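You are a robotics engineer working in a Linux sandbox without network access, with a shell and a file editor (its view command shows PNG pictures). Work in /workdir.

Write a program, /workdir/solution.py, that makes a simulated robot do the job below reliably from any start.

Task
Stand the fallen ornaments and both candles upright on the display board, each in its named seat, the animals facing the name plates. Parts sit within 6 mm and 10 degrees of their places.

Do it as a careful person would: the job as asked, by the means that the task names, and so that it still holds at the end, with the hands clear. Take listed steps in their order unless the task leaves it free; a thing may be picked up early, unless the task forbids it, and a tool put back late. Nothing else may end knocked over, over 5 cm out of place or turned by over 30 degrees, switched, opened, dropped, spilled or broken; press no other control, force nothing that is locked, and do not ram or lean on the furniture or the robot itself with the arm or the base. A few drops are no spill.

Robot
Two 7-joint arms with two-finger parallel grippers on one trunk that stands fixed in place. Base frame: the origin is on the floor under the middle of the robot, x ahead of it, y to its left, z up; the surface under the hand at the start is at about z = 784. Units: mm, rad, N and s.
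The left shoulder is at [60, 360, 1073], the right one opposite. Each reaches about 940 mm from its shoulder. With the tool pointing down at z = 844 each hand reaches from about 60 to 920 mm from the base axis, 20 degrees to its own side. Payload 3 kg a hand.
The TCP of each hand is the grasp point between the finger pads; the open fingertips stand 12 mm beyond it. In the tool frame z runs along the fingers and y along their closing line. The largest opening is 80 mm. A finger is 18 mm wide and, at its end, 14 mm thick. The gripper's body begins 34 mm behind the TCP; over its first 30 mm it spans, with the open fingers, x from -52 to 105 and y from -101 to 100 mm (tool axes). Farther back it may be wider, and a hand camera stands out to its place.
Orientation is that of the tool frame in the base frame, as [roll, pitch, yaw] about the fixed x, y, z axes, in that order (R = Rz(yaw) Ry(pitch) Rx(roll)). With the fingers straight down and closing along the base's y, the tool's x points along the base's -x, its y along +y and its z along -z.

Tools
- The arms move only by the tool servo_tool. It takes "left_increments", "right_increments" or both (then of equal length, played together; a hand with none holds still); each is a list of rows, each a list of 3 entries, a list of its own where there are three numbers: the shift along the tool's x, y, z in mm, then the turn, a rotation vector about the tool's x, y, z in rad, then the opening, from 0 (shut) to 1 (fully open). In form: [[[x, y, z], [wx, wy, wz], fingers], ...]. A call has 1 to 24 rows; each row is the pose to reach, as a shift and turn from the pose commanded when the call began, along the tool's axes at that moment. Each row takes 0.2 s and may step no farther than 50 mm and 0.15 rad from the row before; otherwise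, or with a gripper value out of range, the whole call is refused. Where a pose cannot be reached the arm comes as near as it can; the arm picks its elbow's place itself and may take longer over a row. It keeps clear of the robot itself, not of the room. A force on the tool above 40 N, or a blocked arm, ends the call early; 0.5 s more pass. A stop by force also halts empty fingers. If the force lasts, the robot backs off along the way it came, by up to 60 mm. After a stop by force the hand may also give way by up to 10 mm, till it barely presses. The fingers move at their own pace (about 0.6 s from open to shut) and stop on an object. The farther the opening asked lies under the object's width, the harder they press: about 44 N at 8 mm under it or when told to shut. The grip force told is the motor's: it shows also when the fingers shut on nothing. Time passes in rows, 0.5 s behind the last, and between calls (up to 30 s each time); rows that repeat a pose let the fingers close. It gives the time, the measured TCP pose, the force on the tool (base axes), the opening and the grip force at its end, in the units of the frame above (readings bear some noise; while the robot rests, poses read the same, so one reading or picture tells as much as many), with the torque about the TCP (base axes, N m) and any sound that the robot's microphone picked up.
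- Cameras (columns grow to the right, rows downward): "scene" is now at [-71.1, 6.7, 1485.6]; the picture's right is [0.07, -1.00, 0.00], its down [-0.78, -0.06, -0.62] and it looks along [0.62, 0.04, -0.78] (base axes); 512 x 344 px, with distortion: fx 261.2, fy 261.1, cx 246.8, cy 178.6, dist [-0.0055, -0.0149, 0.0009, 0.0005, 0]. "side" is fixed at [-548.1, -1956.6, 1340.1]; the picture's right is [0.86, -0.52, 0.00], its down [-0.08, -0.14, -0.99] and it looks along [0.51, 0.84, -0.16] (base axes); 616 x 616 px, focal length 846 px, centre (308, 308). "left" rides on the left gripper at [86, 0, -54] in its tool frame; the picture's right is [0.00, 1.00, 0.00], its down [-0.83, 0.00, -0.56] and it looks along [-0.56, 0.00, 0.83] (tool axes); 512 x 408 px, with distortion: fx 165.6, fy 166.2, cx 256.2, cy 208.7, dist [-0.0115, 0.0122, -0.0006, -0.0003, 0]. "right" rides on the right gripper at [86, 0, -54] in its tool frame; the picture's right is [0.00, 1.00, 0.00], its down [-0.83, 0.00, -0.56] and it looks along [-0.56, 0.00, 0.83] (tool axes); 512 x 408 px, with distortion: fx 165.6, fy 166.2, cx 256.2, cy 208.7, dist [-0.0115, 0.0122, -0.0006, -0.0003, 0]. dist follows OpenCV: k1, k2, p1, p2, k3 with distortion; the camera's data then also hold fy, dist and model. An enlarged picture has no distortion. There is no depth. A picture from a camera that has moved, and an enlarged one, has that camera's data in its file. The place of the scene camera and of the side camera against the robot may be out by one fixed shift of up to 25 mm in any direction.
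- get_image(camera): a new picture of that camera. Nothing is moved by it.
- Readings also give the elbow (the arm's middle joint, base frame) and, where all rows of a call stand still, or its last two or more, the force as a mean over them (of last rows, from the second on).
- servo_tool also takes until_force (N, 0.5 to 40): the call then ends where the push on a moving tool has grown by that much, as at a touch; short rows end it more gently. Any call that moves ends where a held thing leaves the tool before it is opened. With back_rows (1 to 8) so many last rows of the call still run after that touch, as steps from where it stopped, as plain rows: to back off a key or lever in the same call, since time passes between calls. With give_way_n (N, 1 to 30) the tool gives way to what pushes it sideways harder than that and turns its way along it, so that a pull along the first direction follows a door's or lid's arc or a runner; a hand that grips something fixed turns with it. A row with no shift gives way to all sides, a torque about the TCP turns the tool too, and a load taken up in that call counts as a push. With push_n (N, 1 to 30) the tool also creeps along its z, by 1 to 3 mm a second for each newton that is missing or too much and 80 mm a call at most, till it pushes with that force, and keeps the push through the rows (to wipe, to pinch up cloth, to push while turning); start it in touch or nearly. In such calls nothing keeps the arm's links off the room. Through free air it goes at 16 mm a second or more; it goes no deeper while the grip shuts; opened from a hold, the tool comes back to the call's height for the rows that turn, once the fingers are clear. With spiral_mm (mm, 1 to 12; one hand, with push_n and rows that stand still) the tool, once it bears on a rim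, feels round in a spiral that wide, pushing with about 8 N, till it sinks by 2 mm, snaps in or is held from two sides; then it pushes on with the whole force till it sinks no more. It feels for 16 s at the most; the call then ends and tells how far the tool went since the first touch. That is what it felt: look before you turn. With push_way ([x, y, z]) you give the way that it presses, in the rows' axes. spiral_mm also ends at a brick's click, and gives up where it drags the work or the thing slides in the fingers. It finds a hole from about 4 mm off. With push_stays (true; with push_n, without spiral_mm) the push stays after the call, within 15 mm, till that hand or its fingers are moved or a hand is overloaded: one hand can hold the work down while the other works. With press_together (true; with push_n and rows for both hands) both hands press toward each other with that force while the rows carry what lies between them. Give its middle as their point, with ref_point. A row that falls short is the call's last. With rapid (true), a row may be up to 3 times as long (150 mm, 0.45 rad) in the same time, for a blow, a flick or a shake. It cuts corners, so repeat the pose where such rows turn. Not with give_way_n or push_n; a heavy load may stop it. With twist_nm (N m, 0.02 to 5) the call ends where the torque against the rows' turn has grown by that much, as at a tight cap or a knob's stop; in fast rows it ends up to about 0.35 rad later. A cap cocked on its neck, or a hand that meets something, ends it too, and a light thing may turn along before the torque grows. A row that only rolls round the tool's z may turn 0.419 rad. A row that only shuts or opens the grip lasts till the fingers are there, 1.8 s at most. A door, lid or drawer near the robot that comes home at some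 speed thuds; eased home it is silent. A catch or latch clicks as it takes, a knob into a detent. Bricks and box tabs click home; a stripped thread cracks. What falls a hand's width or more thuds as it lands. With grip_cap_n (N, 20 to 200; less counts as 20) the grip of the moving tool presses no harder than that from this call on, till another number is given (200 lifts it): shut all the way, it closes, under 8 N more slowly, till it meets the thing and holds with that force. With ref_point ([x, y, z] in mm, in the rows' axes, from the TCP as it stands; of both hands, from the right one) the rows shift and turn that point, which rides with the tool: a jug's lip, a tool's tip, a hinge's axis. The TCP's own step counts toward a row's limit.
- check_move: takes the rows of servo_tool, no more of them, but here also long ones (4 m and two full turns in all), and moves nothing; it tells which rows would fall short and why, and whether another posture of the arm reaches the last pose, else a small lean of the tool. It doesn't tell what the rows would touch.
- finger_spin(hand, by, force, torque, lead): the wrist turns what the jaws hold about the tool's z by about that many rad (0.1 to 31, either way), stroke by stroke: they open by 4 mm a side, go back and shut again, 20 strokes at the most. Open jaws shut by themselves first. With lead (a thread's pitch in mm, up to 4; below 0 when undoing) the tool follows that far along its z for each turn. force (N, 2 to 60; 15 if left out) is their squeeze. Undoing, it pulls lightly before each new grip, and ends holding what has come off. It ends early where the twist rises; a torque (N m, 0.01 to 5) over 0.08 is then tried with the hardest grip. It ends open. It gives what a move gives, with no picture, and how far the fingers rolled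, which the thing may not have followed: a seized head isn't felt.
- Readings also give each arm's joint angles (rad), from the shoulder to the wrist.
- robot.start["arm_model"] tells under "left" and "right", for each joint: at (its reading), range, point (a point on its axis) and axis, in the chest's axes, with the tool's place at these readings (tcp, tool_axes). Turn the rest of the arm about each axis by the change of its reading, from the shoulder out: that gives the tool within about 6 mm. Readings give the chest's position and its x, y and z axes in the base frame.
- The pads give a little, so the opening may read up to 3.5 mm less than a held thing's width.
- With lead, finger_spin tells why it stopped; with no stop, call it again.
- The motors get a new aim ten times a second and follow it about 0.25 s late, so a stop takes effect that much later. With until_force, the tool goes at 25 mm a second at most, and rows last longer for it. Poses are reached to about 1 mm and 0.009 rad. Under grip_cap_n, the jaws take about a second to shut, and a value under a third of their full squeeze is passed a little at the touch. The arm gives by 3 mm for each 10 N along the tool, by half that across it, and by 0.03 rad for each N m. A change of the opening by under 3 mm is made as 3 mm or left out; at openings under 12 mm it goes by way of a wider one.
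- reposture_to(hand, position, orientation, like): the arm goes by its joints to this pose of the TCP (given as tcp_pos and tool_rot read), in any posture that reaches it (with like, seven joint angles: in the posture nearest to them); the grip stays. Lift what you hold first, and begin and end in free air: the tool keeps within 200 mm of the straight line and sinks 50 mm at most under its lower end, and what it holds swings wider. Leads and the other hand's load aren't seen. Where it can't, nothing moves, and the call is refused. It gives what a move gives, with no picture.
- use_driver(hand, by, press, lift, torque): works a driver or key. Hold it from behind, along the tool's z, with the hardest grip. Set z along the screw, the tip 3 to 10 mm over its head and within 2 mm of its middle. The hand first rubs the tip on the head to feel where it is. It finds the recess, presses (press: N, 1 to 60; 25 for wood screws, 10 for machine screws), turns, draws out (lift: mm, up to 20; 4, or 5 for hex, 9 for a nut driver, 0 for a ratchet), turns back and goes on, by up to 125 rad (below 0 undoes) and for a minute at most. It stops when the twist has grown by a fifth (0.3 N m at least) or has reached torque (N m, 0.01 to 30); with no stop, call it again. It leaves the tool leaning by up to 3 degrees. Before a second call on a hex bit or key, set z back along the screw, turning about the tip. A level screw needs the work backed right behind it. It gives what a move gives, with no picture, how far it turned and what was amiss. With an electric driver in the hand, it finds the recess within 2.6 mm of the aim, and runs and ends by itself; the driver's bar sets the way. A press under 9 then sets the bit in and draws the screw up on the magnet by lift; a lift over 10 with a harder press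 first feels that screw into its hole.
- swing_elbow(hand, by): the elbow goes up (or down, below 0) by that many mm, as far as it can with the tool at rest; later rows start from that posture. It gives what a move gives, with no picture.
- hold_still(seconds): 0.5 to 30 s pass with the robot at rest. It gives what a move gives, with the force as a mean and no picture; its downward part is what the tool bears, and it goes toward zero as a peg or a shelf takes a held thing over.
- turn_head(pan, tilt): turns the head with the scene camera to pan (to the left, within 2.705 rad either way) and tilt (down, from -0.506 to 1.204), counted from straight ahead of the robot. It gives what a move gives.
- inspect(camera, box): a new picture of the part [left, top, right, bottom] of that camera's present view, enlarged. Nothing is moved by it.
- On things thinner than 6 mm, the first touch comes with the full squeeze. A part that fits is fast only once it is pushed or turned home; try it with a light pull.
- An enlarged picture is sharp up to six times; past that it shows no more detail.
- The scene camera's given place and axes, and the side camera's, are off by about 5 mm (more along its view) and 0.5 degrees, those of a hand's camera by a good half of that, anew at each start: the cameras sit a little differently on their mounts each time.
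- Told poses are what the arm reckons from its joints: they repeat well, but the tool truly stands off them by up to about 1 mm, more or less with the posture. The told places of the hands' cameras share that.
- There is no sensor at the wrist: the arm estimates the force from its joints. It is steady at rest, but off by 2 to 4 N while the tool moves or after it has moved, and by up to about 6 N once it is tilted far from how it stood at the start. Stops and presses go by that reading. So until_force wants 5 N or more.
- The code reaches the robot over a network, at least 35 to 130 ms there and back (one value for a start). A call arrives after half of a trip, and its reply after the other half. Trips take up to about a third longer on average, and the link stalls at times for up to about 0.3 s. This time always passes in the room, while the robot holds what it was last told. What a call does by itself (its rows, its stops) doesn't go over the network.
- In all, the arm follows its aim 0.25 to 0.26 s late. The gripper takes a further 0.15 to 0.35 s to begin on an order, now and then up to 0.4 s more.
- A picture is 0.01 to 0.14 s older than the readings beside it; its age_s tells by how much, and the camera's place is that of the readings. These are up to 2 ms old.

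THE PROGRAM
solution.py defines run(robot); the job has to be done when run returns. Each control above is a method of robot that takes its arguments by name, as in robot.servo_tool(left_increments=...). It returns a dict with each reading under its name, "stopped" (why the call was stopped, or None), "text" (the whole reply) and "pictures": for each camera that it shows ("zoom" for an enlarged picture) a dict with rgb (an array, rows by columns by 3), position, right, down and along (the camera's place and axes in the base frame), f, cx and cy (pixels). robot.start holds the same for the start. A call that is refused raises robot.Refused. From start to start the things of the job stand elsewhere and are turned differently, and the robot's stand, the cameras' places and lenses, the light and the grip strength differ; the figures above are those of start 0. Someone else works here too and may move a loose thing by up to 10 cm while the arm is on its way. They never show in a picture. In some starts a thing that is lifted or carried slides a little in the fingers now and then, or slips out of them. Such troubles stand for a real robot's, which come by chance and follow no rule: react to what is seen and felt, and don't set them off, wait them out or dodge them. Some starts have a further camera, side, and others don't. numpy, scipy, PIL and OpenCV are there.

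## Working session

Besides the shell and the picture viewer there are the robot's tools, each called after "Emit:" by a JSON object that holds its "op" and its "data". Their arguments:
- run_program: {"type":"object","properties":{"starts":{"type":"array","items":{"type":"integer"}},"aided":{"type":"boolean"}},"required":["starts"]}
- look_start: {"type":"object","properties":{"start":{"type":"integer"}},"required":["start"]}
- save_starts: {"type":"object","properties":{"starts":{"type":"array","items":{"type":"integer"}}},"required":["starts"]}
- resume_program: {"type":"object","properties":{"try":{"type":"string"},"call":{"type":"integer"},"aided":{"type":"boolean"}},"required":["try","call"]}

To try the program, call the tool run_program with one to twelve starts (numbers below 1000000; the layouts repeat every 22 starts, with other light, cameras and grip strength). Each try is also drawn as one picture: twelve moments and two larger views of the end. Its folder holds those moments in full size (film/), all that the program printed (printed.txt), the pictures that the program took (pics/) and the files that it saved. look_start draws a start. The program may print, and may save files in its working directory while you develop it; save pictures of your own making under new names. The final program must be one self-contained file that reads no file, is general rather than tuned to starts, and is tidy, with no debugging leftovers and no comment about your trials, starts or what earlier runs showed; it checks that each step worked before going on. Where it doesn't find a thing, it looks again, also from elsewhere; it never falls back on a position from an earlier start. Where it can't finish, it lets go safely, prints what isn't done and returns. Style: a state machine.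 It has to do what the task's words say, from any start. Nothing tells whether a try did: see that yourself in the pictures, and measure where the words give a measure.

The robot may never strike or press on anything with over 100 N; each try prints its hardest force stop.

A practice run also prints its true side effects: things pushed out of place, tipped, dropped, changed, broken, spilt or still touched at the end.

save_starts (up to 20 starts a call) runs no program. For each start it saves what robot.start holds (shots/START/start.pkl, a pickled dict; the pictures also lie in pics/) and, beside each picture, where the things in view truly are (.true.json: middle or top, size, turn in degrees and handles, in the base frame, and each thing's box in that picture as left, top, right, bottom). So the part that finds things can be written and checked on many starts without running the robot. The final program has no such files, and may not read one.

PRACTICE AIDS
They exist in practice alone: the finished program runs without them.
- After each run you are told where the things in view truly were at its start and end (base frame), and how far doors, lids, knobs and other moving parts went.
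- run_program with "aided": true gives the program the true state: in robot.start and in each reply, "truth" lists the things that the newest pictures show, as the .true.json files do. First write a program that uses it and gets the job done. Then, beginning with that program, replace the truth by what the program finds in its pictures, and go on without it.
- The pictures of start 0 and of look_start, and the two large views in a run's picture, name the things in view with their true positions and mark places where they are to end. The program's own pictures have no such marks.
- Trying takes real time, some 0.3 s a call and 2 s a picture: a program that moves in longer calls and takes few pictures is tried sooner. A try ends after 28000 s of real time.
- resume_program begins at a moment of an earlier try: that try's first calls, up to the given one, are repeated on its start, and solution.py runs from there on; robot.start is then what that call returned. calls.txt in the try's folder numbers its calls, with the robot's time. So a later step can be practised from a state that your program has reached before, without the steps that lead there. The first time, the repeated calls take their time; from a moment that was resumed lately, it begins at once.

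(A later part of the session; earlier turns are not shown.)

```bash
cd /workdir && cat dev/record.py dev/trace.py dev/drop.py; cat /tmp/plan.py; cat tools/lg
```

```text
import pickle,time
np.set_printoptions(precision=2,suppress=True,linewidth=200)
def six(T): return np.r_[T[:3,3],Rotation.from_matrix(T[:3,:3]).as_euler('xyz',degrees=True)]
REC=[]; TAG=['']; LOG=open('log.txt','w')
def log(*a): print(*a,file=LOG,flush=True)
_vi=View.__init__
def _vinit(s,camera,picture,boxes,balls):
    _vi(s,camera,picture,boxes,balls); c=camera.cell; s.number=len(REC)
    REC.append(dict(picture={**{k:picture[k] for k in('position','right','down','along','f','cx','cy')},'jpg':cv2.imencode('.jpg',picture['rgb'],[cv2.IMWRITE_JPEG_QUALITY,97,cv2.IMWRITE_JPEG_SAMPLING_FACTOR,cv2.IMWRITE_JPEG_SAMPLING_FACTOR_444])[1]},cam=camera.name,boxes=boxes,balls=balls,tag=TAG[0],
      truth=c.readings.get('truth'),error=camera.error.copy(),cast=camera.cast.copy(),board=c.board,time=c.readings['time_s'],
      things=[(t.name,t.pose) for t in c.things],seats=[t.seat and SEATS.index(t.seat) for t in c.things],freshener=c.freshener,hands={n:(h.tool,h.width,h.joints,h.load and h.load.name,h.load and h.load_pose) for n,h in c.hands.items()}))
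View.__init__=_vinit
def dump(c):
    pickle.dump(dict(views=REC,board=c.room,errors={n:k.error for n,k in c.cameras.items()},casts={n:k.cast for n,k in c.cameras.items()},
       start={k:v for k,v in c.robot.start.items() if k!='pictures'}),open('rec.pkl','wb'))

# ---- development tracing
NAMES={'spray':'spray','candle':'gold candle','pot':'flower pot'}
def truth_of(c,name,near):
    T=[x for x in c.readings.get('truth') or () if NAMES.get(name,name) in x['name']]
    return min(T,key=lambda x:np.linalg.norm(x['centre']-near)) if T else None
def vs_truth(c,name,frame):
    if frame is None: return None
    ce=apply(frame,SHAPES[name].centre); x=truth_of(c,name,ce)
    return x and f"err{(ce-x['centre']).round(1)} tilt {math.degrees(math.acos(min(1,frame[2,2]))):.0f}/{x['tilt']} yaw {math.degrees(math.atan2(frame[1,0],frame[0,0])):.0f}/{x['yaw']}"
CALLS=[0]; T0=time.time()
_call=Cell.call
def _c(s,control,**a):
    CALLS[0]+=1; r=_call(s,control,**a)
    if r['stopped']: 
        h=a.get('hand') or ('left' if 'left_increments' in a else 'right')
        log('      stop',CALLS[0],control,h,r['stopped'][:70],np.array(r[h+'_tcp_pos']),np.array(r[h+'_contact_force']))
    snd=[l for l in r['text'].split('\n') if 'sound' in l.lower() or 'heard' in l.lower()]
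    if snd: log('      SOUND',CALLS[0],snd)
    return r
Cell.call=_c
def wrap_state(name):
    f=getattr(Job,name)
    @functools.wraps(f)
    def g(s):
        TAG[0]=name+' '+(s.thing.name if s.thing else ''); t=time.process_time()
        log(f"{name} {s.thing.name if s.thing else ''} call {CALLS[0]} view {len(REC)} t {s.cell.readings['time_s']:.0f} real {time.time()-T0:.0f}")
        try: r=f(s)
        except Trouble as e: log('   TROUBLE',e); raise
        if name in('choose','route') and s.reach and r.__name__ in('pick','place','pass_on'):
            q=s.reach; g_=q.grasp or (q.takes and q.takes.grasp)
            log('   plan',s.thing.name,q.hand.name,q.purpose or r.__name__,f'cost {q.cost:.1f}',six(q.goal).round(),g_ and f'at {g_.tool[:3,3].round()} lean {g_.lean:.0f} w {g_.width:.0f}')
        if name=='survey':
            log('   '+'; '.join(f"{t.name} {'SEAT' if t.seat else None if t.pose is None else t.centre.round()}" for t in s.cell.things))
        if name=='verify' and STOP_AFTER and s.thing.name==STOP_AFTER: return None
        return r
    setattr(Job,name,g)
for n in 'align survey choose pick shift lift route pass_on place verify abandon recover finish'.split(): wrap_state(n)
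_locate=locate
def locate(cell,thing,views):
    old=thing.pose; _locate(cell,thing,views)
    log('   locate',thing.name,[v.number for v in views],np.array([agreement(thing.shape,thing.pose,v,cell.screens(thing)) for v in views]),'moved',np.array(difference(old,thing.pose,thing.shape.centre)),vs_truth(cell,thing.name,thing.pose))
_ml=measure_load
def measure_load(hand,*h):
    old=hand.load_pose; t=time.process_time(); v=_ml(hand,*h); d=inverse(hand.tool)@hand.load_pose@inverse(old)@hand.tool
    log('   load',hand.load.name,[x.number for x in v],np.array([agreement(hand.load.shape,hand.load_pose,x,hand.cell.screens()) for x in v]),'moved',six(d).round(1),vs_truth(hand.cell,hand.load.name,hand.load_pose),f'w {hand.width} {time.process_time()-t:.1f}s')
    for x in v: REC[x.number]['fitted']=(hand.load.name,hand.load_pose)
    return v
_grip=grip
def grip(hand,thing,grasp,frame):
    log('   grip off',six(inverse(frame@grasp.tool)@hand.tool).round(1),'force',hand.reading('contact_force'))
    _grip(hand,thing,grasp,frame); log('   grip',hand.width,round(grasp.width,1),hand.reading('gripper_force'),hand.reading('contact_force'))
_lower=lower
def lower(hand,goal):
    r=_lower(hand,goal); log('   lower',round(r,1),six(inverse(goal)@hand.tool).round(1),hand.reading('contact_force')); return r
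_cal=calibrate
def calibrate(board,views,bp,cp,screens=()):
    b,m=_cal(board,views,bp,cp,screens)
    if len(views)>1 or (bp is SLIDING_PLAY and m<.55): log('   board',[v.number for v in views],six(inverse(board)@b),round(m,2))
    return b,m
_an=anchored
def anchored(camera,view,shape,frame):
    e=view.told; v=_an(camera,view,shape,frame); REC[v.number]['anchor']=v.told@inverse(e); return v
_si=sits_in
def sits_in(cell,seat,frame):
    r=_si(cell,seat,frame); log('   sits',r,six(inverse(nearest(seat.poses(cell.board),frame))@frame).round(1),vs_truth(cell,seat.name,frame)); return r
_pw=plan_watch
def plan_watch(holder,goal):
    t=time.process_time(); r=_pw(holder,goal)
    log('   watch',r and (round(r.cost,1),(apply(r.goal,holder.cell.cameras[r.hand.name].mount[:3,3])-goal[:3,3]).round()),f'{time.process_time()-t:.1f}s'); return r
_hop=Hand.hop
def hop(s,a,b,tool=None):
    try: r=_hop(s,a,b,tool)
    except Trouble as e:
        if not getattr(e,'told',0):
            e.told=1; o=s.cell.obstacles(s); g=lambda q:s.gap(np.array([q]),o,s.width,s.load_balls())[0].round()
            log('      HOPFAIL',s.name,a,b,s.joints,g(a),g(b),g(s.joints),'other',s.other.joints)
        raise
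    if not r: log('      hop astray',s.name,b,s.joints)
    return r
Hand.hop=hop
_bs=board_stays
def board_stays(cell,view):
    b=cell.board; r=_bs(cell,view)
    if not r: log('   BOARD MOVED',six(inverse(b)@cell.board))
    return r
STOP_AFTER=None
def run(robot):
    j=Job(robot)
    try: j.run()
    finally: dump(j.cell); log('end',CALLS[0],len(REC),j.cell.readings['time_s'],time.time()-T0,time.process_time())

# ---- experiment: let things fall at chosen moments
import os
START=int(os.getcwd().split('start')[-1].split('_')[0])
DROPS=list(PLAN.get(START,()))
def maybe_drop(hand,moment):
    if hand.load and (hand.load.name,moment) in DROPS:
        DROPS.remove((hand.load.name,moment)); log('   DROP',hand.load.name,moment,six(hand.load_pose).round())
        hand.open(80); hand.cell.call('hold_still',seconds=1.5); hand.shut(); hand.check({'stopped':None})
_tr=Hand.travel
def travel(s,goal,tool=None):
    state=TAG[0].split()[0]
    if s.load and (s.load.name,'mid '+state) in DROPS:
        s.withdraw(); way=[s.joints]+s.find_way(goal,s.cell.obstacles(s)); k=(len(way)-1)//2
        for a,b in zip(way[:k],way[1:k+1]): s.hop(a,b)
        s.hop(way[k],(way[k]+way[k+1])/2); maybe_drop(s,'mid '+state)
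    _tr(s,goal,tool); maybe_drop(s,state)
Hand.travel=travel

PLAN={22:[('pot','pass_on')],23:[('pot','mid pass_on')],24:[('pot','mid place')],25:[('pot','place')],26:[('pot','pass_on'),('tiger','place')],
27:[('pot','mid place'),('lion','place')],28:[('pot','mid pass_on'),('candle','place')],29:[('spray','place'),('tiger','mid place')],30:[('candle','mid place'),('rhino','place')],
31:[('panda','pass_on'),('candle','pass_on'),('pot','place')],32:[('tiger','mid pass_on'),('lion','mid pass_on'),('candle','mid pass_on')],33:[('pot','pass_on'),('spray','mid place')]}
#!/bin/bash
# lg RUN from to : log lines without routine stops
sed -n "$2,$3p" /workdir/runs/$1/log.txt | grep -v "changed by as" | tr -s ' ' | cut -c1-${4:-200}
```

```bash
cd /workdir && PYTHONPATH=tools python3 - <<'EOF'
from sub import *
sub('dev/trace.py','STOP_AFTER=None','''_ws=watch_seat
def watch_seat(cell,thing,view):
    had=thing.seat; _ws(cell,thing,view)
    if had and not thing.seat: log('   WATCHSEAT',thing.name,view.number,vs_truth(cell,thing.name,thing.pose))
STOP_AFTER=None''')
EOF
tools/build.sh dev/record.py dev/trace.py; rm -rf /tmp/src_bak_034; cp -r src /tmp/src_bak_034; df -h /workdir | tail -1
```

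```text
2662 /workdir/solution.py
/dev/vda        252G  7.0G   75G   9% /
```

Emit:
{"op": "run_program", "data": {"starts": [113,125,34,35,36,37,38,39,40,41,42,43], "aided": true}}

```text
start 113: the program ran to its end; ended at 1106 s after 699 calls; force stops 0; side effects: none; picture: runs/034_start113/film.png
truly, at the start (base frame, mm): room spray bottle middle [679.0, 190.0, 806.0], turned -85.0 degrees; toy panda middle [677.0, 75.0, 807.0], turned -2.0 degrees; toy rhino middle [677.0, -43.0, 809.0], turned -171.0 degrees; gold candle middle [833.0, 207.0, 809.0], turned -86.0 degrees; gold candle middle [809.0, 63.0, 815.0], turned -107.0 degrees; toy lion middle [677.0, 302.0, 803.0], turned 6.0 degrees; toy tiger middle [852.0, -46.0, 801.0], turned 165.0 degrees; artificial flower pot middle [763.0, -225.0, 877.0], turned -104.0 degrees; lighter trigger middle [472.0, 893.0, 794.0], slid to -0.0 (shut 0.0, open 7.0); candle snuffer middle [537.0, 709.0, 802.0], turned -88.0 degrees; gas lighter middle [475.0, 863.0, 794.0], turned -90.0 degrees; top desk drawer middle [389.0, 816.0, 647.0], slid to 0.0 (shut 0.0, open 360.0); display board middle [518.0, 65.0, 792.0], turned -90.0 degrees
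truly, at the end (base frame, mm): room spray bottle middle [529.0, 355.0, 849.0], turned 0.0 degrees; toy panda middle [515.0, 272.0, 823.0], turned -180.0 degrees; toy rhino middle [516.0, 188.0, 823.0], turned 180.0 degrees; gold candle middle [529.0, 24.0, 826.0], turned 85.0 degrees; gold candle middle [528.0, 107.0, 826.0], turned -117.0 degrees; toy lion middle [522.0, -58.0, 826.0], turned 180.0 degrees; toy tiger middle [522.0, -134.0, 825.0], turned 180.0 degrees; artificial flower pot middle [488.0, -182.0, 958.0], turned 180.0 degrees
truly, parts that move: lighter trigger slides from 0 (shut) to 7 (open) mm: -0 at the start, -0 to -0 on the way, -0 at the end; top desk drawer slides from 0 (shut) to 360 (open) mm: 0 at the start, 0 to 0 on the way, 0 at the end; air freshener lid turns from 0 (shut) to 92 (open) degrees: -0 at the start, -0 to -0 on the way, -0 at the end; socket switch turns from -6 (shut) to 6 (open) degrees: -6 at the start, -6 to -6 on the way, -6 at the end; air freshener switch slides from 0 (shut) to 14 (open) mm: 0 at the start, 0 to 0 on the way, 0 at the end; air freshener lid catch slides from 0 (shut) to 4 (open) mm: -0 at the start, -0 to -0 on the way, -0 at the end; spray button slides from 0 (shut) to 2 (open) mm: -0 at the start, -0 to -0 on the way, -0 at the end
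the panda stands in its seat
the rhino stands in its seat
the lion stands in its seat
the spray stands in its seat
the candle stands in its seat
solution.py:2397: UserWarning: Gimbal lock detected. Setting third angle to zero since it is not possible to uniquely determine all angles.
  state = state()
the candle stands in its seat
survey: no clear way for the right hand
the tiger stands in its seat
the pot stands in its seat
All things stand in their seats.

start 125: the program ran to its end; ended at 1222 s after 707 calls; force stops 0; side effects: none; picture: runs/034_start125/film.png
truly, at the start (base frame, mm): room spray bottle middle [674.0, 191.0, 806.0], turned -85.0 degrees; toy panda middle [672.0, 75.0, 807.0], turned -2.0 degrees; toy rhino middle [671.0, -42.0, 809.0], turned -172.0 degrees; gold candle middle [806.0, 221.0, 809.0], turned -82.0 degrees; gold candle middle [801.0, 108.0, 815.0], turned -96.0 degrees; toy lion middle [672.0, 302.0, 803.0], turned 6.0 degrees; toy tiger middle [857.0, 9.0, 801.0], turned 174.0 degrees; artificial flower pot middle [763.0, -225.0, 877.0], turned -104.0 degrees; display board middle [518.0, 65.0, 792.0], turned -90.0 degrees; lighter trigger middle [472.0, 893.0, 794.0], slid to -0.0 (shut 0.0, open 7.0); candle snuffer middle [537.0, 708.0, 802.0], turned -88.0 degrees; gas lighter middle [475.0, 862.0, 794.0], turned -90.0 degrees; flat tray middle [672.0, 130.0, 788.0], turned -90.0 degrees; top desk drawer middle [389.0, 816.0, 647.0], slid to 0.0 (shut 0.0, open 360.0)
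truly, at the end (base frame, mm): room spray bottle middle [529.0, 354.0, 849.0], turned 0.0 degrees; toy panda middle [516.0, 272.0, 823.0], turned 180.0 degrees; toy rhino middle [516.0, 188.0, 823.0], turned -180.0 degrees; gold candle middle [529.0, 22.0, 826.0], turned -54.0 degrees; gold candle middle [530.0, 106.0, 826.0], turned -87.0 degrees; toy lion middle [522.0, -58.0, 826.0], turned 180.0 degrees; toy tiger middle [521.0, -134.0, 825.0], turned 180.0 degrees; artificial flower pot middle [490.0, -181.0, 958.0], turned 179.0 degrees
truly, parts that move: lighter trigger slides from 0 (shut) to 7 (open) mm: -0 at the start, -0 to -0 on the way, -0 at the end; top desk drawer slides from 0 (shut) to 360 (open) mm: 0 at the start, 0 to 0 on the way, 0 at the end; air freshener lid turns from 0 (shut) to 92 (open) degrees: -0 at the start, -0 to -0 on the way, -0 at the end; socket switch turns from -6 (shut) to 6 (open) degrees: -6 at the start, -6 to -6 on the way, -6 at the end; air freshener switch slides from 0 (shut) to 14 (open) mm: 0 at the start, 0 to 0 on the way, 0 at the end
the panda stands in its seat
pass_on: the lion slipped out of the left hand
the lion stands in its seat
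the spray stands in its seat
the candle stands in its seat
the candle stands in its seat
the tiger stands in its seat
the rhino stands in its seat
the pot stands in its seat
All things stand in their seats.

start 34: the program ran to its end; ended at 1309 s after 773 calls; force stops 0; side effects: none; picture: runs/034_start34/film.png
truly, at the start (base frame, mm): room spray bottle middle [674.0, 41.0, 806.0], turned -85.0 degrees; toy panda middle [672.0, -75.0, 807.0], turned -2.0 degrees; toy rhino middle [671.0, -192.0, 809.0], turned -172.0 degrees; gold candle middle [813.0, 4.0, 809.0], turned -55.0 degrees; gold candle middle [792.0, -79.0, 815.0], turned -85.0 degrees; toy lion middle [672.0, 152.0, 803.0], turned 6.0 degrees; toy tiger middle [863.0, -181.0, 801.0], turned 155.0 degrees; artificial flower pot middle [763.0, -375.0, 877.0], turned -104.0 degrees; display board middle [518.0, -85.0, 792.0], turned -90.0 degrees; flat tray middle [672.0, -20.0, 788.0], turned -90.0 degrees; air freshener lid catch middle [867.0, 165.0, 992.0], slid to -0.0 (shut 0.0, open 4.0); spray button middle [885.0, 165.0, 996.0], slid to -0.0 (shut 0.0, open 2.0); air freshener lid middle [857.0, 164.0, 892.0], turned to -0.0 degrees (shut 0.0, open 92.0)
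truly, at the end (base frame, mm): room spray bottle middle [529.0, 205.0, 849.0], turned -180.0 degrees; toy panda middle [516.0, 121.0, 823.0], turned 180.0 degrees; toy rhino middle [516.0, 37.0, 823.0], turned 180.0 degrees; gold candle middle [528.0, -45.0, 826.0], turned 126.0 degrees; gold candle middle [529.0, -127.0, 826.0], turned -95.0 degrees; toy lion middle [522.0, -208.0, 826.0], turned 180.0 degrees; toy tiger middle [521.0, -284.0, 825.0], turned 180.0 degrees; artificial flower pot middle [489.0, -332.0, 958.0], turned 180.0 degrees; candle snuffer middle [537.0, 558.0, 802.0], turned -88.0 degrees
truly, parts that move: air freshener lid catch slides from 0 (shut) to 4 (open) mm: -0 at the start, -0 to -0 on the way, -0 at the end; spray button slides from 0 (shut) to 2 (open) mm: -0 at the start, -0 to -0 on the way, -0 at the end; air freshener lid turns from 0 (shut) to 92 (open) degrees: -0 at the start, -0 to -0 on the way, -0 at the end; socket switch turns from -6 (shut) to 6 (open) degrees: -6 at the start, -6 to -6 on the way, -6 at the end
the panda stands in its seat
the lion stands in its seat
the spray stands in its seat
the candle stands in its seat
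the candle stands in its seat
the rhino stands in its seat
the tiger stands in its seat
the pot stands in its seat
All things stand in their seats.

start 35: the program ran to its end; ended at 1169 s after 728 calls; force stops 0; side effects: none; picture: runs/034_start35/film.png
truly, at the start (base frame, mm): room spray bottle middle [676.0, 73.0, 806.0], turned -84.0 degrees; toy panda middle [676.0, -42.0, 807.0], turned -1.0 degrees; toy rhino middle [677.0, -159.0, 809.0], turned -171.0 degrees; gold candle middle [825.0, 90.0, 809.0], turned -53.0 degrees; gold candle middle [797.0, -65.0, 815.0], turned -86.0 degrees; toy lion middle [673.0, 185.0, 803.0], turned 6.0 degrees; toy tiger middle [852.0, -157.0, 801.0], turned 168.0 degrees; artificial flower pot middle [763.0, -375.0, 877.0], turned -104.0 degrees; flat tray middle [675.0, 13.0, 788.0], turned -89.0 degrees; air freshener lid catch middle [889.0, 218.0, 992.0], slid to -0.0 (shut 0.0, open 4.0); display board middle [518.0, -85.0, 792.0], turned -90.0 degrees; air freshener lid middle [879.0, 216.0, 892.0], turned to -0.0 degrees (shut 0.0, open 92.0); air freshener middle [899.0, 219.0, 890.0], turned -80.0 degrees; refill can middle [903.0, 218.0, 867.0], turned -74.0 degrees
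truly, at the end (base frame, mm): room spray bottle middle [529.0, 205.0, 849.0], turned 0.0 degrees; toy panda middle [515.0, 121.0, 823.0], turned -180.0 degrees; toy rhino middle [517.0, 38.0, 823.0], turned -180.0 degrees; gold candle middle [528.0, -127.0, 826.0], turned -54.0 degrees; gold candle middle [528.0, -43.0, 826.0], turned -86.0 degrees; toy lion middle [522.0, -209.0, 826.0], turned 180.0 degrees; toy tiger middle [521.0, -285.0, 825.0], turned 180.0 degrees; artificial flower pot middle [489.0, -331.0, 958.0], turned 180.0 degrees; candle snuffer middle [537.0, 559.0, 802.0], turned -88.0 degrees
truly, parts that move: air freshener lid catch slides from 0 (shut) to 4 (open) mm: -0 at the start, -0 to -0 on the way, -0 at the end; air freshener lid turns from 0 (shut) to 92 (open) degrees: -0 at the start, -0 to -0 on the way, -0 at the end; socket switch turns from -6 (shut) to 6 (open) degrees: -6 at the start, -6 to -6 on the way, -6 at the end; spray button slides from 0 (shut) to 2 (open) mm: -0 at the start, -0 to -0 on the way, -0 at the end; air freshener switch slides from 0 (shut) to 14 (open) mm: 0 at the start, 0 to 0 on the way, 0 at the end
the panda stands in its seat
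the rhino stands in its seat
the lion stands in its seat
the spray stands in its seat
the candle stands in its seat
the candle stands in its seat
the tiger stands in its seat
the pot stands in its seat
All things stand in their seats.

start 36: the program ran to its end; ended at 1096 s after 676 calls; force stops 0; side effects: none; picture: runs/034_start36/film.png
truly, at the start (base frame, mm): room spray bottle middle [679.0, 197.0, 806.0], turned -86.0 degrees; toy panda middle [675.0, 82.0, 807.0], turned -3.0 degrees; toy rhino middle [672.0, -35.0, 809.0], turned -173.0 degrees; gold candle middle [814.0, 263.0, 809.0], turned -74.0 degrees; gold candle middle [817.0, 109.0, 815.0], turned -73.0 degrees; toy lion middle [679.0, 309.0, 803.0], turned 5.0 degrees; toy tiger middle [864.0, -30.0, 801.0], turned 154.0 degrees; artificial flower pot middle [763.0, -225.0, 877.0], turned -104.0 degrees; lighter trigger middle [472.0, 893.0, 794.0], slid to -0.0 (shut 0.0, open 7.0); candle snuffer middle [537.0, 709.0, 802.0], turned -88.0 degrees; gas lighter middle [475.0, 863.0, 794.0], turned -90.0 degrees; display board middle [518.0, 65.0, 792.0], turned -90.0 degrees
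truly, at the end (base frame, mm): room spray bottle middle [530.0, 354.0, 849.0], turned 0.0 degrees; toy panda middle [513.0, 271.0, 823.0], turned -180.0 degrees; toy rhino middle [516.0, 189.0, 823.0], turned 180.0 degrees; gold candle middle [529.0, 24.0, 826.0], turned -54.0 degrees; gold candle middle [529.0, 107.0, 826.0], turned -82.0 degrees; toy lion middle [522.0, -57.0, 826.0], turned -180.0 degrees; toy tiger middle [521.0, -134.0, 825.0], turned -180.0 degrees; artificial flower pot middle [489.0, -181.0, 958.0], turned 179.0 degrees
truly, parts that move: lighter trigger slides from 0 (shut) to 7 (open) mm: -0 at the start, -0 to -0 on the way, -0 at the end; air freshener lid turns from 0 (shut) to 92 (open) degrees: -0 at the start, -0 to -0 on the way, -0 at the end; small spray bottle trigger turns from 0 (shut) to 20 (open) degrees: -0 at the start, -0 to -0 on the way, -0 at the end; socket switch turns from -6 (shut) to 6 (open) degrees: -6 at the start, -6 to -6 on the way, -6 at the end; spray button slides from 0 (shut) to 2 (open) mm: -0 at the start, -0 to -0 on the way, -0 at the end; air freshener lid catch slides from 0 (shut) to 4 (open) mm: -0 at the start, -0 to -0 on the way, -0 at the end
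the panda stands in its seat
the rhino stands in its seat
the lion stands in its seat
the spray stands in its seat
the candle stands in its seat
the candle stands in its seat
the tiger stands in its seat
the pot stands in its seat
All things stand in their seats.

start 37: the program ran to its end; ended at 1556 s after 889 calls; force stops 0; side effects: flower pot on the floor; picture: runs/034_start37/film.png
truly, at the start (base frame, mm): room spray bottle middle [674.0, 191.0, 806.0], turned -85.0 degrees; toy panda middle [672.0, 75.0, 807.0], turned -2.0 degrees; toy rhino middle [671.0, -42.0, 809.0], turned -172.0 degrees; gold candle middle [806.0, 221.0, 809.0], turned -82.0 degrees; gold candle middle [801.0, 108.0, 815.0], turned -96.0 degrees; toy lion middle [672.0, 302.0, 803.0], turned 6.0 degrees; toy tiger middle [857.0, 9.0, 801.0], turned 174.0 degrees; artificial flower pot middle [763.0, -225.0, 877.0], turned -104.0 degrees; display board middle [518.0, 65.0, 792.0], turned -90.0 degrees; flat tray middle [672.0, 130.0, 788.0], turned -90.0 degrees; lighter trigger middle [472.0, 893.0, 794.0], slid to -0.0 (shut 0.0, open 7.0); candle snuffer middle [537.0, 708.0, 802.0], turned -88.0 degrees; gas lighter middle [475.0, 862.0, 794.0], turned -90.0 degrees; top desk drawer middle [389.0, 816.0, 647.0], slid to 0.0 (shut 0.0, open 360.0)
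truly, at the end (base frame, mm): room spray bottle middle [530.0, 353.0, 849.0], turned 0.0 degrees; toy panda middle [515.0, 272.0, 823.0], turned -180.0 degrees; toy rhino middle [517.0, 189.0, 823.0], turned -180.0 degrees; gold candle middle [528.0, 22.0, 826.0], turned 35.0 degrees; gold candle middle [529.0, 106.0, 826.0], turned -106.0 degrees; toy lion middle [524.0, -57.0, 826.0], turned -176.0 degrees; toy tiger middle [521.0, -134.0, 825.0], turned -180.0 degrees; artificial flower pot middle [-88.0, -1051.0, 93.0], turned 62.0 degrees
truly, parts that move: lighter trigger slides from 0 (shut) to 7 (open) mm: -0 at the start, -0 to -0 on the way, -0 at the end; top desk drawer slides from 0 (shut) to 360 (open) mm: 0 at the start, 0 to 0 on the way, 0 at the end; air freshener lid turns from 0 (shut) to 92 (open) degrees: -0 at the start, -0 to -0 on the way, -0 at the end; socket switch turns from -6 (shut) to 6 (open) degrees: -6 at the start, -6 to -6 on the way, -6 at the end; air freshener switch slides from 0 (shut) to 14 (open) mm: 0 at the start, 0 to 0 on the way, 0 at the end
the panda stands in its seat
the lion stands in its seat
the spray stands in its seat
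the candle stands in its seat
the candle stands in its seat
the tiger stands in its seat
the rhino stands in its seat
pass_on: the pot slipped out of the left hand
the tiger stands in its seat
Not done: pot

start 38: the program ran to its end; ended at 944 s after 573 calls; force stops 0; side effects: none; picture: runs/034_start38/film.png
truly, at the start (base frame, mm): room spray bottle middle [674.0, 191.0, 806.0], turned -85.0 degrees; toy panda middle [672.0, 75.0, 807.0], turned -2.0 degrees; toy rhino middle [671.0, -42.0, 809.0], turned -172.0 degrees; gold candle middle [824.0, 199.0, 809.0], turned -89.0 degrees; gold candle middle [816.0, 75.0, 815.0], turned -74.0 degrees; toy lion middle [672.0, 302.0, 803.0], turned 6.0 degrees; toy tiger middle [852.0, -52.0, 801.0], turned 171.0 degrees; artificial flower pot middle [763.0, -225.0, 877.0], turned -104.0 degrees; lighter trigger middle [472.0, 893.0, 794.0], slid to -0.0 (shut 0.0, open 7.0); display board middle [518.0, 65.0, 792.0], turned -90.0 degrees; candle snuffer middle [537.0, 708.0, 802.0], turned -88.0 degrees; gas lighter middle [475.0, 862.0, 794.0], turned -90.0 degrees; top desk drawer middle [389.0, 816.0, 647.0], slid to 0.0 (shut 0.0, open 360.0); flat tray middle [672.0, 130.0, 788.0], turned -90.0 degrees
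truly, at the end (base frame, mm): room spray bottle middle [529.0, 355.0, 849.0], turned 0.0 degrees; toy panda middle [515.0, 272.0, 823.0], turned 180.0 degrees; toy rhino middle [517.0, 189.0, 823.0], turned 180.0 degrees; gold candle middle [529.0, 23.0, 826.0], turned 66.0 degrees; gold candle middle [528.0, 106.0, 826.0], turned 57.0 degrees; toy lion middle [522.0, -58.0, 826.0], turned 180.0 degrees; toy tiger middle [522.0, -135.0, 825.0], turned -180.0 degrees; artificial flower pot middle [490.0, -181.0, 958.0], turned 179.0 degrees
truly, parts that move: lighter trigger slides from 0 (shut) to 7 (open) mm: -0 at the start, -0 to -0 on the way, -0 at the end; top desk drawer slides from 0 (shut) to 360 (open) mm: 0 at the start, 0 to 0 on the way, 0 at the end; air freshener lid turns from 0 (shut) to 92 (open) degrees: -0 at the start, -0 to -0 on the way, -0 at the end; socket switch turns from -6 (shut) to 6 (open) degrees: -6 at the start, -6 to -6 on the way, -6 at the end; small spray bottle trigger turns from 0 (shut) to 20 (open) degrees: -0 at the start, -0 to -0 on the way, -0 at the end; spray button slides from 0 (shut) to 2 (open) mm: -0 at the start, -0 to -0 on the way, -0 at the end
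the panda stands in its seat
the rhino stands in its seat
the lion stands in its seat
the spray stands in its seat
the candle stands in its seat
the candle stands in its seat
the tiger stands in its seat
the pot stands in its seat
All things stand in their seats.

start 39: the program ran to its end; ended at 1936 s after 1112 calls; force stops 0; side effects: none; picture: runs/034_start39/film.png
truly, at the start (base frame, mm): room spray bottle middle [681.0, 198.0, 806.0], turned -86.0 degrees; toy panda middle [677.0, 83.0, 807.0], turned -3.0 degrees; toy rhino middle [674.0, -34.0, 809.0], turned -173.0 degrees; gold candle middle [839.0, 149.0, 809.0], turned -82.0 degrees; gold candle middle [811.0, 63.0, 815.0], turned -82.0 degrees; toy lion middle [681.0, 310.0, 803.0], turned 5.0 degrees; toy tiger middle [860.0, -34.0, 801.0], turned 162.0 degrees; artificial flower pot middle [763.0, -225.0, 877.0], turned -104.0 degrees; lighter trigger middle [472.0, 893.0, 794.0], slid to -0.0 (shut 0.0, open 7.0); candle snuffer middle [537.0, 709.0, 802.0], turned -88.0 degrees; gas lighter middle [475.0, 863.0, 794.0], turned -90.0 degrees; display board middle [518.0, 65.0, 792.0], turned -90.0 degrees; top desk drawer middle [389.0, 816.0, 647.0], slid to 0.0 (shut 0.0, open 360.0)
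truly, at the end (base frame, mm): room spray bottle middle [530.0, 354.0, 849.0], turned 0.0 degrees; toy panda middle [516.0, 272.0, 823.0], turned -180.0 degrees; toy rhino middle [516.0, 188.0, 823.0], turned 175.0 degrees; gold candle middle [528.0, 23.0, 826.0], turned -54.0 degrees; gold candle middle [529.0, 106.0, 826.0], turned -74.0 degrees; toy lion middle [524.0, -58.0, 826.0], turned 180.0 degrees; toy tiger middle [522.0, -137.0, 825.0], turned -180.0 degrees; artificial flower pot middle [489.0, -183.0, 958.0], turned 179.0 degrees
truly, parts that move: lighter trigger slides from 0 (shut) to 7 (open) mm: -0 at the start, -0 to -0 on the way, -0 at the end; top desk drawer slides from 0 (shut) to 360 (open) mm: 0 at the start, 0 to 0 on the way, 0 at the end; air freshener lid turns from 0 (shut) to 92 (open) degrees: -0 at the start, -0 to -0 on the way, -0 at the end; air freshener lid catch slides from 0 (shut) to 4 (open) mm: -0 at the start, -0 to -0 on the way, -0 at the end; spray button slides from 0 (shut) to 2 (open) mm: -0 at the start, -0 to -0 on the way, -0 at the end; socket switch turns from -6 (shut) to 6 (open) degrees: -6 at the start, -6 to -6 on the way, -6 at the end
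place: the panda slipped out of the left hand
pass_on: the rhino slipped out of the right hand
the rhino stands in its seat
place: stopped (left hand): the held thing left the tool; the commanded pose is now the measured one
the spray stands in its seat
place: the candle slipped out of the left hand
verify: the candle does not stand in its seat
the candle stands in its seat
the tiger stands in its seat
pass_on: the lion slipped out of the left hand
the lion stands in its seat
the panda stands in its seat
place: the spray slipped out of the left hand
the spray stands in its seat
the pot stands in its seat
All things stand in their seats.

start 40: the program ran to its end; ended at 1208 s after 741 calls; force stops 2, the hardest at 40 N; side effects: none; picture: runs/034_start40/film.png
truly, at the start (base frame, mm): room spray bottle middle [674.0, 141.0, 806.0], turned -85.0 degrees; toy panda middle [672.0, 25.0, 807.0], turned -2.0 degrees; toy rhino middle [671.0, -92.0, 809.0], turned -172.0 degrees; gold candle middle [836.0, 146.0, 809.0], turned -91.0 degrees; gold candle middle [792.0, 58.0, 815.0], turned -86.0 degrees; toy lion middle [672.0, 252.0, 803.0], turned 6.0 degrees; toy tiger middle [872.0, -87.0, 801.0], turned 167.0 degrees; artificial flower pot middle [763.0, -275.0, 877.0], turned -104.0 degrees; lighter trigger middle [472.0, 843.0, 794.0], slid to -0.0 (shut 0.0, open 7.0); gas lighter middle [475.0, 812.0, 794.0], turned -90.0 degrees; candle snuffer middle [537.0, 658.0, 802.0], turned -88.0 degrees; display board middle [518.0, 15.0, 792.0], turned -90.0 degrees; top desk drawer middle [389.0, 766.0, 647.0], slid to 0.0 (shut 0.0, open 360.0); sponge middle [615.0, 810.0, 800.0]
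truly, at the end (base frame, mm): room spray bottle middle [530.0, 304.0, 849.0], turned 0.0 degrees; toy panda middle [514.0, 221.0, 823.0], turned -180.0 degrees; toy rhino middle [514.0, 139.0, 823.0], turned 179.0 degrees; gold candle middle [528.0, -27.0, 826.0], turned -84.0 degrees; gold candle middle [530.0, 55.0, 826.0], turned -86.0 degrees; toy lion middle [522.0, -108.0, 826.0], turned 179.0 degrees; toy tiger middle [521.0, -185.0, 825.0], turned -180.0 degrees; artificial flower pot middle [488.0, -232.0, 958.0], turned 180.0 degrees; candle snuffer middle [537.0, 658.0, 802.0], turned -88.0 degrees
truly, parts that move: lighter trigger slides from 0 (shut) to 7 (open) mm: -0 at the start, -0 to -0 on the way, -0 at the end; top desk drawer slides from 0 (shut) to 360 (open) mm: 0 at the start, 0 to 0 on the way, 0 at the end; small spray bottle trigger turns from 0 (shut) to 20 (open) degrees: -0 at the start, -0 to -0 on the way, -0 at the end; air freshener lid catch slides from 0 (shut) to 4 (open) mm: -0 at the start, -0 to -0 on the way, -0 at the end; air freshener lid turns from 0 (shut) to 92 (open) degrees: -0 at the start, -0 to -0 on the way, -0 at the end; spray button slides from 0 (shut) to 2 (open) mm: -0 at the start, -0 to -0 on the way, -0 at the end; air freshener switch slides from 0 (shut) to 14 (open) mm: 0 at the start, 0 to 0 on the way, 0 at the end; socket switch turns from -6 (shut) to 6 (open) degrees: -6 at the start, -6 to -6 on the way, -6 at the end
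the panda stands in its seat
pick: the right hand met 31 mm in place of the rhino's 44 mm
the rhino stands in its seat
the lion stands in its seat
the spray stands in its seat
the candle stands in its seat
the tiger stands in its seat
the candle stands in its seat
pass_on: stopped (right hand): the force on the tool passed its limit at 40 N (the readings are from after the stop); the commanded pose is now the measured one
pass_on: the right hand did not arrive
pass_on: stopped (right hand): the force on the tool passed its limit at 40 N (the readings are from after the stop); the commanded pose is now the measured one
pass_on: stopped (right hand): the arm was blocked; the commanded pose is now the measured one
place: no clear way for the right hand
pass_on: no clear way for the left hand
the pot stands in its seat
All things stand in their seats.

start 41: the program ran to its end; ended at 1115 s after 668 calls; force stops 0; side effects: none; picture: runs/034_start41/film.png
truly, at the start (base frame, mm): room spray bottle middle [682.0, 238.0, 806.0], turned -85.0 degrees; toy panda middle [680.0, 123.0, 807.0], turned -2.0 degrees; toy rhino middle [679.0, 5.0, 809.0], turned -172.0 degrees; gold candle middle [806.0, 238.0, 809.0], turned -84.0 degrees; gold candle middle [793.0, 157.0, 815.0], turned -89.0 degrees; toy lion middle [681.0, 350.0, 803.0], turned 6.0 degrees; toy tiger middle [853.0, 14.0, 801.0], turned 168.0 degrees; artificial flower pot middle [763.0, -175.0, 877.0], turned -104.0 degrees; display board middle [518.0, 115.0, 792.0], turned -90.0 degrees; lighter trigger middle [472.0, 943.0, 794.0], slid to -0.0 (shut 0.0, open 7.0); candle snuffer middle [537.0, 758.0, 802.0], turned -88.0 degrees; gas lighter middle [475.0, 912.0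, 794.0], turned -90.0 degrees
truly, at the end (base frame, mm): room spray bottle middle [529.0, 403.0, 849.0], turned 0.0 degrees; toy panda middle [516.0, 321.0, 823.0], turned 180.0 degrees; toy rhino middle [516.0, 238.0, 823.0], turned 180.0 degrees; gold candle middle [529.0, 73.0, 826.0], turned 65.0 degrees; gold candle middle [529.0, 156.0, 826.0], turned -89.0 degrees; toy lion middle [522.0, -8.0, 826.0], turned 180.0 degrees; toy tiger middle [521.0, -84.0, 825.0], turned -180.0 degrees; artificial flower pot middle [489.0, -132.0, 958.0], turned 179.0 degrees
truly, parts that move: lighter trigger slides from 0 (shut) to 7 (open) mm: -0 at the start, -0 to -0 on the way, -0 at the end; air freshener lid turns from 0 (shut) to 92 (open) degrees: -0 at the start, -0 to -0 on the way, -0 at the end; air freshener lid catch slides from 0 (shut) to 4 (open) mm: -0 at the start, -0 to -0 on the way, -0 at the end; socket switch turns from -6 (shut) to 6 (open) degrees: -6 at the start, -6 to -6 on the way, -6 at the end
the panda stands in its seat
the lion stands in its seat
the spray stands in its seat
the candle stands in its seat
the candle stands in its seat
the rhino stands in its seat
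the tiger stands in its seat
the pot stands in its seat
All things stand in their seats.

start 42: the program ran to its end; ended at 1196 s after 690 calls; force stops 0; side effects: none; picture: runs/034_start42/film.png
truly, at the start (base frame, mm): room spray bottle middle [674.0, 41.0, 806.0], turned -85.0 degrees; toy panda middle [672.0, -75.0, 807.0], turned -2.0 degrees; toy rhino middle [671.0, -192.0, 809.0], turned -172.0 degrees; gold candle middle [823.0, 64.0, 809.0], turned -65.0 degrees; gold candle middle [786.0, -62.0, 815.0], turned -86.0 degrees; toy lion middle [672.0, 152.0, 803.0], turned 6.0 degrees; toy tiger middle [857.0, -184.0, 801.0], turned 163.0 degrees; artificial flower pot middle [763.0, -375.0, 877.0], turned -104.0 degrees; air freshener lid catch middle [882.0, 175.0, 992.0], slid to -0.0 (shut 0.0, open 4.0); flat tray middle [672.0, -20.0, 788.0], turned -90.0 degrees; display board middle [518.0, -85.0, 792.0], turned -90.0 degrees; spray button middle [899.0, 178.0, 996.0], slid to -0.0 (shut 0.0, open 2.0); air freshener lid middle [871.0, 174.0, 892.0], turned to -0.0 degrees (shut 0.0, open 92.0); air freshener middle [891.0, 177.0, 890.0], turned -81.0 degrees; refill can middle [896.0, 176.0, 867.0], turned -75.0 degrees; socket switch middle [941.0, -97.0, 854.0], turned to -6.0 degrees (shut -6.0, open 6.0)
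truly, at the end (base frame, mm): room spray bottle middle [529.0, 204.0, 849.0], turned 0.0 degrees; toy panda middle [515.0, 121.0, 823.0], turned 180.0 degrees; toy rhino middle [517.0, 39.0, 823.0], turned 180.0 degrees; gold candle middle [529.0, -45.0, 826.0], turned 6.0 degrees; gold candle middle [529.0, -128.0, 826.0], turned -76.0 degrees; toy lion middle [522.0, -208.0, 826.0], turned 180.0 degrees; toy tiger middle [523.0, -283.0, 825.0], turned -179.0 degrees; artificial flower pot middle [490.0, -332.0, 958.0], turned 179.0 degrees; candle snuffer middle [537.0, 558.0, 802.0], turned -88.0 degrees
truly, parts that move: air freshener lid catch slides from 0 (shut) to 4 (open) mm: -0 at the start, -0 to -0 on the way, -0 at the end; spray button slides from 0 (shut) to 2 (open) mm: -0 at the start, -0 to -0 on the way, -0 at the end; air freshener lid turns from 0 (shut) to 92 (open) degrees: -0 at the start, -0 to -0 on the way, -0 at the end; socket switch turns from -6 (shut) to 6 (open) degrees: -6 at the start, -6 to -6 on the way, -6 at the end; air freshener switch slides from 0 (shut) to 14 (open) mm: 0 at the start, 0 to 0 on the way, 0 at the end
the panda stands in its seat
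the rhino stands in its seat
the lion stands in its seat
the spray stands in its seat
the candle stands in its seat
the candle stands in its seat
the tiger stands in its seat
the pot stands in its seat
All things stand in their seats.

start 43: the program ran to its end; ended at 1118 s after 646 calls; force stops 0; side effects: none; picture: runs/034_start43/film.png
truly, at the start (base frame, mm): room spray bottle middle [674.0, 191.0, 806.0], turned -85.0 degrees; toy panda middle [672.0, 75.0, 807.0], turned -2.0 degrees; toy rhino middle [671.0, -42.0, 809.0], turned -172.0 degrees; gold candle middle [828.0, 243.0, 809.0], turned -49.0 degrees; gold candle middle [799.0, 116.0, 815.0], turned -87.0 degrees; toy lion middle [672.0, 302.0, 803.0], turned 6.0 degrees; toy tiger middle [868.0, -25.0, 801.0], turned 154.0 degrees; artificial flower pot middle [763.0, -225.0, 877.0], turned -104.0 degrees; display board middle [518.0, 65.0, 792.0], turned -90.0 degrees; flat tray middle [672.0, 130.0, 788.0], turned -90.0 degrees; candle snuffer middle [537.0, 708.0, 802.0], turned -88.0 degrees; socket switch middle [941.0, 53.0, 854.0], turned to -6.0 degrees (shut -6.0, open 6.0); gas lighter middle [475.0, 862.0, 794.0], turned -90.0 degrees
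truly, at the end (base frame, mm): room spray bottle middle [529.0, 354.0, 849.0], turned -90.0 degrees; toy panda middle [516.0, 272.0, 823.0], turned -180.0 degrees; toy rhino middle [516.0, 188.0, 823.0], turned 180.0 degrees; gold candle middle [529.0, 24.0, 826.0], turned -84.0 degrees; gold candle middle [529.0, 106.0, 826.0], turned 121.0 degrees; toy lion middle [521.0, -57.0, 826.0], turned 180.0 degrees; toy tiger middle [521.0, -135.0, 825.0], turned 179.0 degrees; artificial flower pot middle [489.0, -182.0, 958.0], turned 179.0 degrees
truly, parts that move: socket switch turns from -6 (shut) to 6 (open) degrees: -6 at the start, -6 to -6 on the way, -6 at the end; air freshener lid turns from 0 (shut) to 92 (open) degrees: -0 at the start, -0 to -0 on the way, -0 at the end; air freshener switch slides from 0 (shut) to 14 (open) mm: 0 at the start, 0 to 0 on the way, 0 at the end; small spray bottle trigger turns from 0 (shut) to 20 (open) degrees: -0 at the start, -0 to -0 on the way, -0 at the end
the panda stands in its seat
the lion stands in its seat
the spray stands in its seat
the candle stands in its seat
the candle stands in its seat
the rhino stands in its seat
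the tiger stands in its seat
the pot stands in its seat
All things stand in their seats.
```

```bash
cd /workdir; for s in 113 125 34 35 36 37 38 39 40 41 42 43; do echo == $s; grep -n "DROP\|TROUBLE\|HOPFAIL\|SOUND\|BOARD\|passed its limit\|WATCHSEAT" runs/034_start$s/log.txt | tr -s ' ' | cut -c1-170; done
```

```text
== 113
274: TROUBLE no clear way for the right hand
== 125
49: HOPFAIL left [-0.01 0.49 0.09 2.12 -0.3 0.41 -2.71] [ 0.33 0.26 0.11 2.12 0.31 1.05 -1.16] [ 0.31 0.27 0.13 2.12 0.3 1.05 -1.16] 30.0 84.0 84.0 other [-0.2 -1.01 -0.0
50: TROUBLE the lion slipped out of the left hand
== 34
== 35
== 36
== 37
285: HOPFAIL left [ 0.78 0.16 -0.02 2. 0.98 0.68 -0.77] [ 0.55 0.18 0.02 2.33 1.48 1.15 -1.83] [ 0.63 0.16 0.03 2.21 1.36 0.91 -1.49] 120.0 32.0 53.0 other [-0.2 -1. -0.0
286: TROUBLE the pot slipped out of the left hand
288: SOUND 622 ['heard: thud']
290: SOUND 623 ['heard: thud, thud']
292: WATCHSEAT lion 184 err[-1.4 -0.9 -0.8] tilt 0/0 yaw -180/-175.0
325: WATCHSEAT lion 231 err[ 0.3 -0.1 -0.7] tilt 0/0 yaw -174/-176.0
== 38
== 39
35: HOPFAIL left [ 0.67 0.09 0.02 2.46 -1.78 0.54 0.76] [ 0.5 0.17 0.02 2.36 -1.17 0.7 0.55] [ 0.51 0.17 0. 2.35 -1.16 0.7 0.54] 90.0 75.0 75.0 other [-0.21 -1.01 -0.02 2
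36: TROUBLE the panda slipped out of the left hand
53: HOPFAIL right [0.44 0.68 0.05 1.74 0.17 0.61 0.22] [ 0.58 0.36 0.06 2.14 0.68 0.5 -1.45] [ 0.56 0.5 0.02 1.99 0.35 0.46 -0.61] 26.0 70.0 51.0 other [-0.22 -1. -0.01 2
54: TROUBLE the rhino slipped out of the right hand
133: HOPFAIL right [ 0.49 0.86 0.16 1.1 0.66 1.22 -1.75] [ 0.31 0.39 0.12 1.54 0.49 1.24 -1.36] [ 0.49 0.86 0.16 1.1 0.66 1.22 -1.75] 59.0 165.0 59.0 other [ 0.25 0.14 -0
134: TROUBLE stopped (left hand): the held thing left the tool; the commanded pose is now the measured one
185: HOPFAIL left [ 0.36 1.04 0.01 1.04 0.05 0.89 -0.36] [ 0.42 0.63 0.02 1.73 0.03 0.61 -0.19] [ 0.42 0.7 0. 1.63 0.05 0.64 -0.23] 29.0 52.0 49.0 other [-0.2 -1. -0.03 2
186: TROUBLE the candle slipped out of the left hand
213: TROUBLE the candle does not stand in its seat
331: HOPFAIL left [ 0.03 0.46 0.06 2.16 -0.33 0.38 -2.74] [ 0.21 0.11 0.14 2.31 0. 0.62 -1.85] [ 0.18 0.2 0.12 2.25 -0.07 0.61 -2.05] 32.0 84.0 66.0 other [-0.2 -1. -0.02
332: TROUBLE the lion slipped out of the left hand
335: WATCHSEAT rhino 213 err[ 1.8 0.9 -1.4] tilt 0/0 yaw -179/175.0
486: HOPFAIL left [ 0.12 -0.05 -0.04 2.89 1.16 0.56 -2.56] [ 0.27 -0.15 -0.11 2.87 0.7 0.81 -2.09] [ 0.25 -0.15 -0.09 2.87 0.71 0.81 -2.1 ] 31.0 36.0 36.0 other [-0.2 -1.
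487: TROUBLE the spray slipped out of the left hand
== 40
53: TROUBLE the right hand met 31 mm in place of the rhino's 44 mm
275: stop 563 reposture_to right stopped (right hand): the force on the tool passed its limit at 40 N ( [ 313.1 -266.3 1020.3] [-0.4 -0.8 0.1]
276: HOPFAIL right [-0.2 -1.01 -0.03 2.85 -0.02 1.29 -0.22] [-0. -0.4 -0.03 2.78 0.87 1.5 0. ] [-0.05 -0.58 -0.03 2.81 0.62 1.44 -0.06] 47.0 68.0 65.0 other [0.3 0.24 0.0
277: TROUBLE stopped (right hand): the force on the tool passed its limit at 40 N (the readings are from after the stop); the commanded pose is now the measured one
283: HOPFAIL right [-0.21 -1.01 -0.02 2.85 -0.02 1.29 -0.21] [-0. -0.4 -0.03 2.78 0.87 1.5 0. ] [-0.01 -0.42 -0.07 2.8 0.89 1.51 -0.04] 47.0 76.0 84.0 other [0.28 0.26 0.
284: TROUBLE the right hand did not arrive
290: stop 570 reposture_to right stopped (right hand): the force on the tool passed its limit at 40 N ( [ 313.5 -266.5 1021.1] [-0.4 -0.1 1.2]
291: HOPFAIL right [-0.2 -1.01 -0.03 2.85 -0.02 1.29 -0.21] [-0. -0.4 -0.03 2.78 0.87 1.5 0.01] [-0.05 -0.57 -0.03 2.8 0.62 1.45 -0.04] 47.0 69.0 67.0 other [0.3 0.24 0.0
292: TROUBLE stopped (right hand): the force on the tool passed its limit at 40 N (the readings are from after the stop); the commanded pose is now the measured one
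299: HOPFAIL right [ 0.37 -0.54 -0.21 2.87 -0.52 1.5 -0.01] [ 0.95 -0.08 -0.4 2.88 -1.01 1.71 0.19] [ 0.45 -0.46 -0.23 2.87 -0.6 1.53 0.02] 37.0 67.0 40.0 other [0.3 0.25
300: TROUBLE stopped (right hand): the arm was blocked; the commanded pose is now the measured one
321: TROUBLE no clear way for the right hand
362: TROUBLE no clear way for the left hand
== 41
== 42
== 43
```

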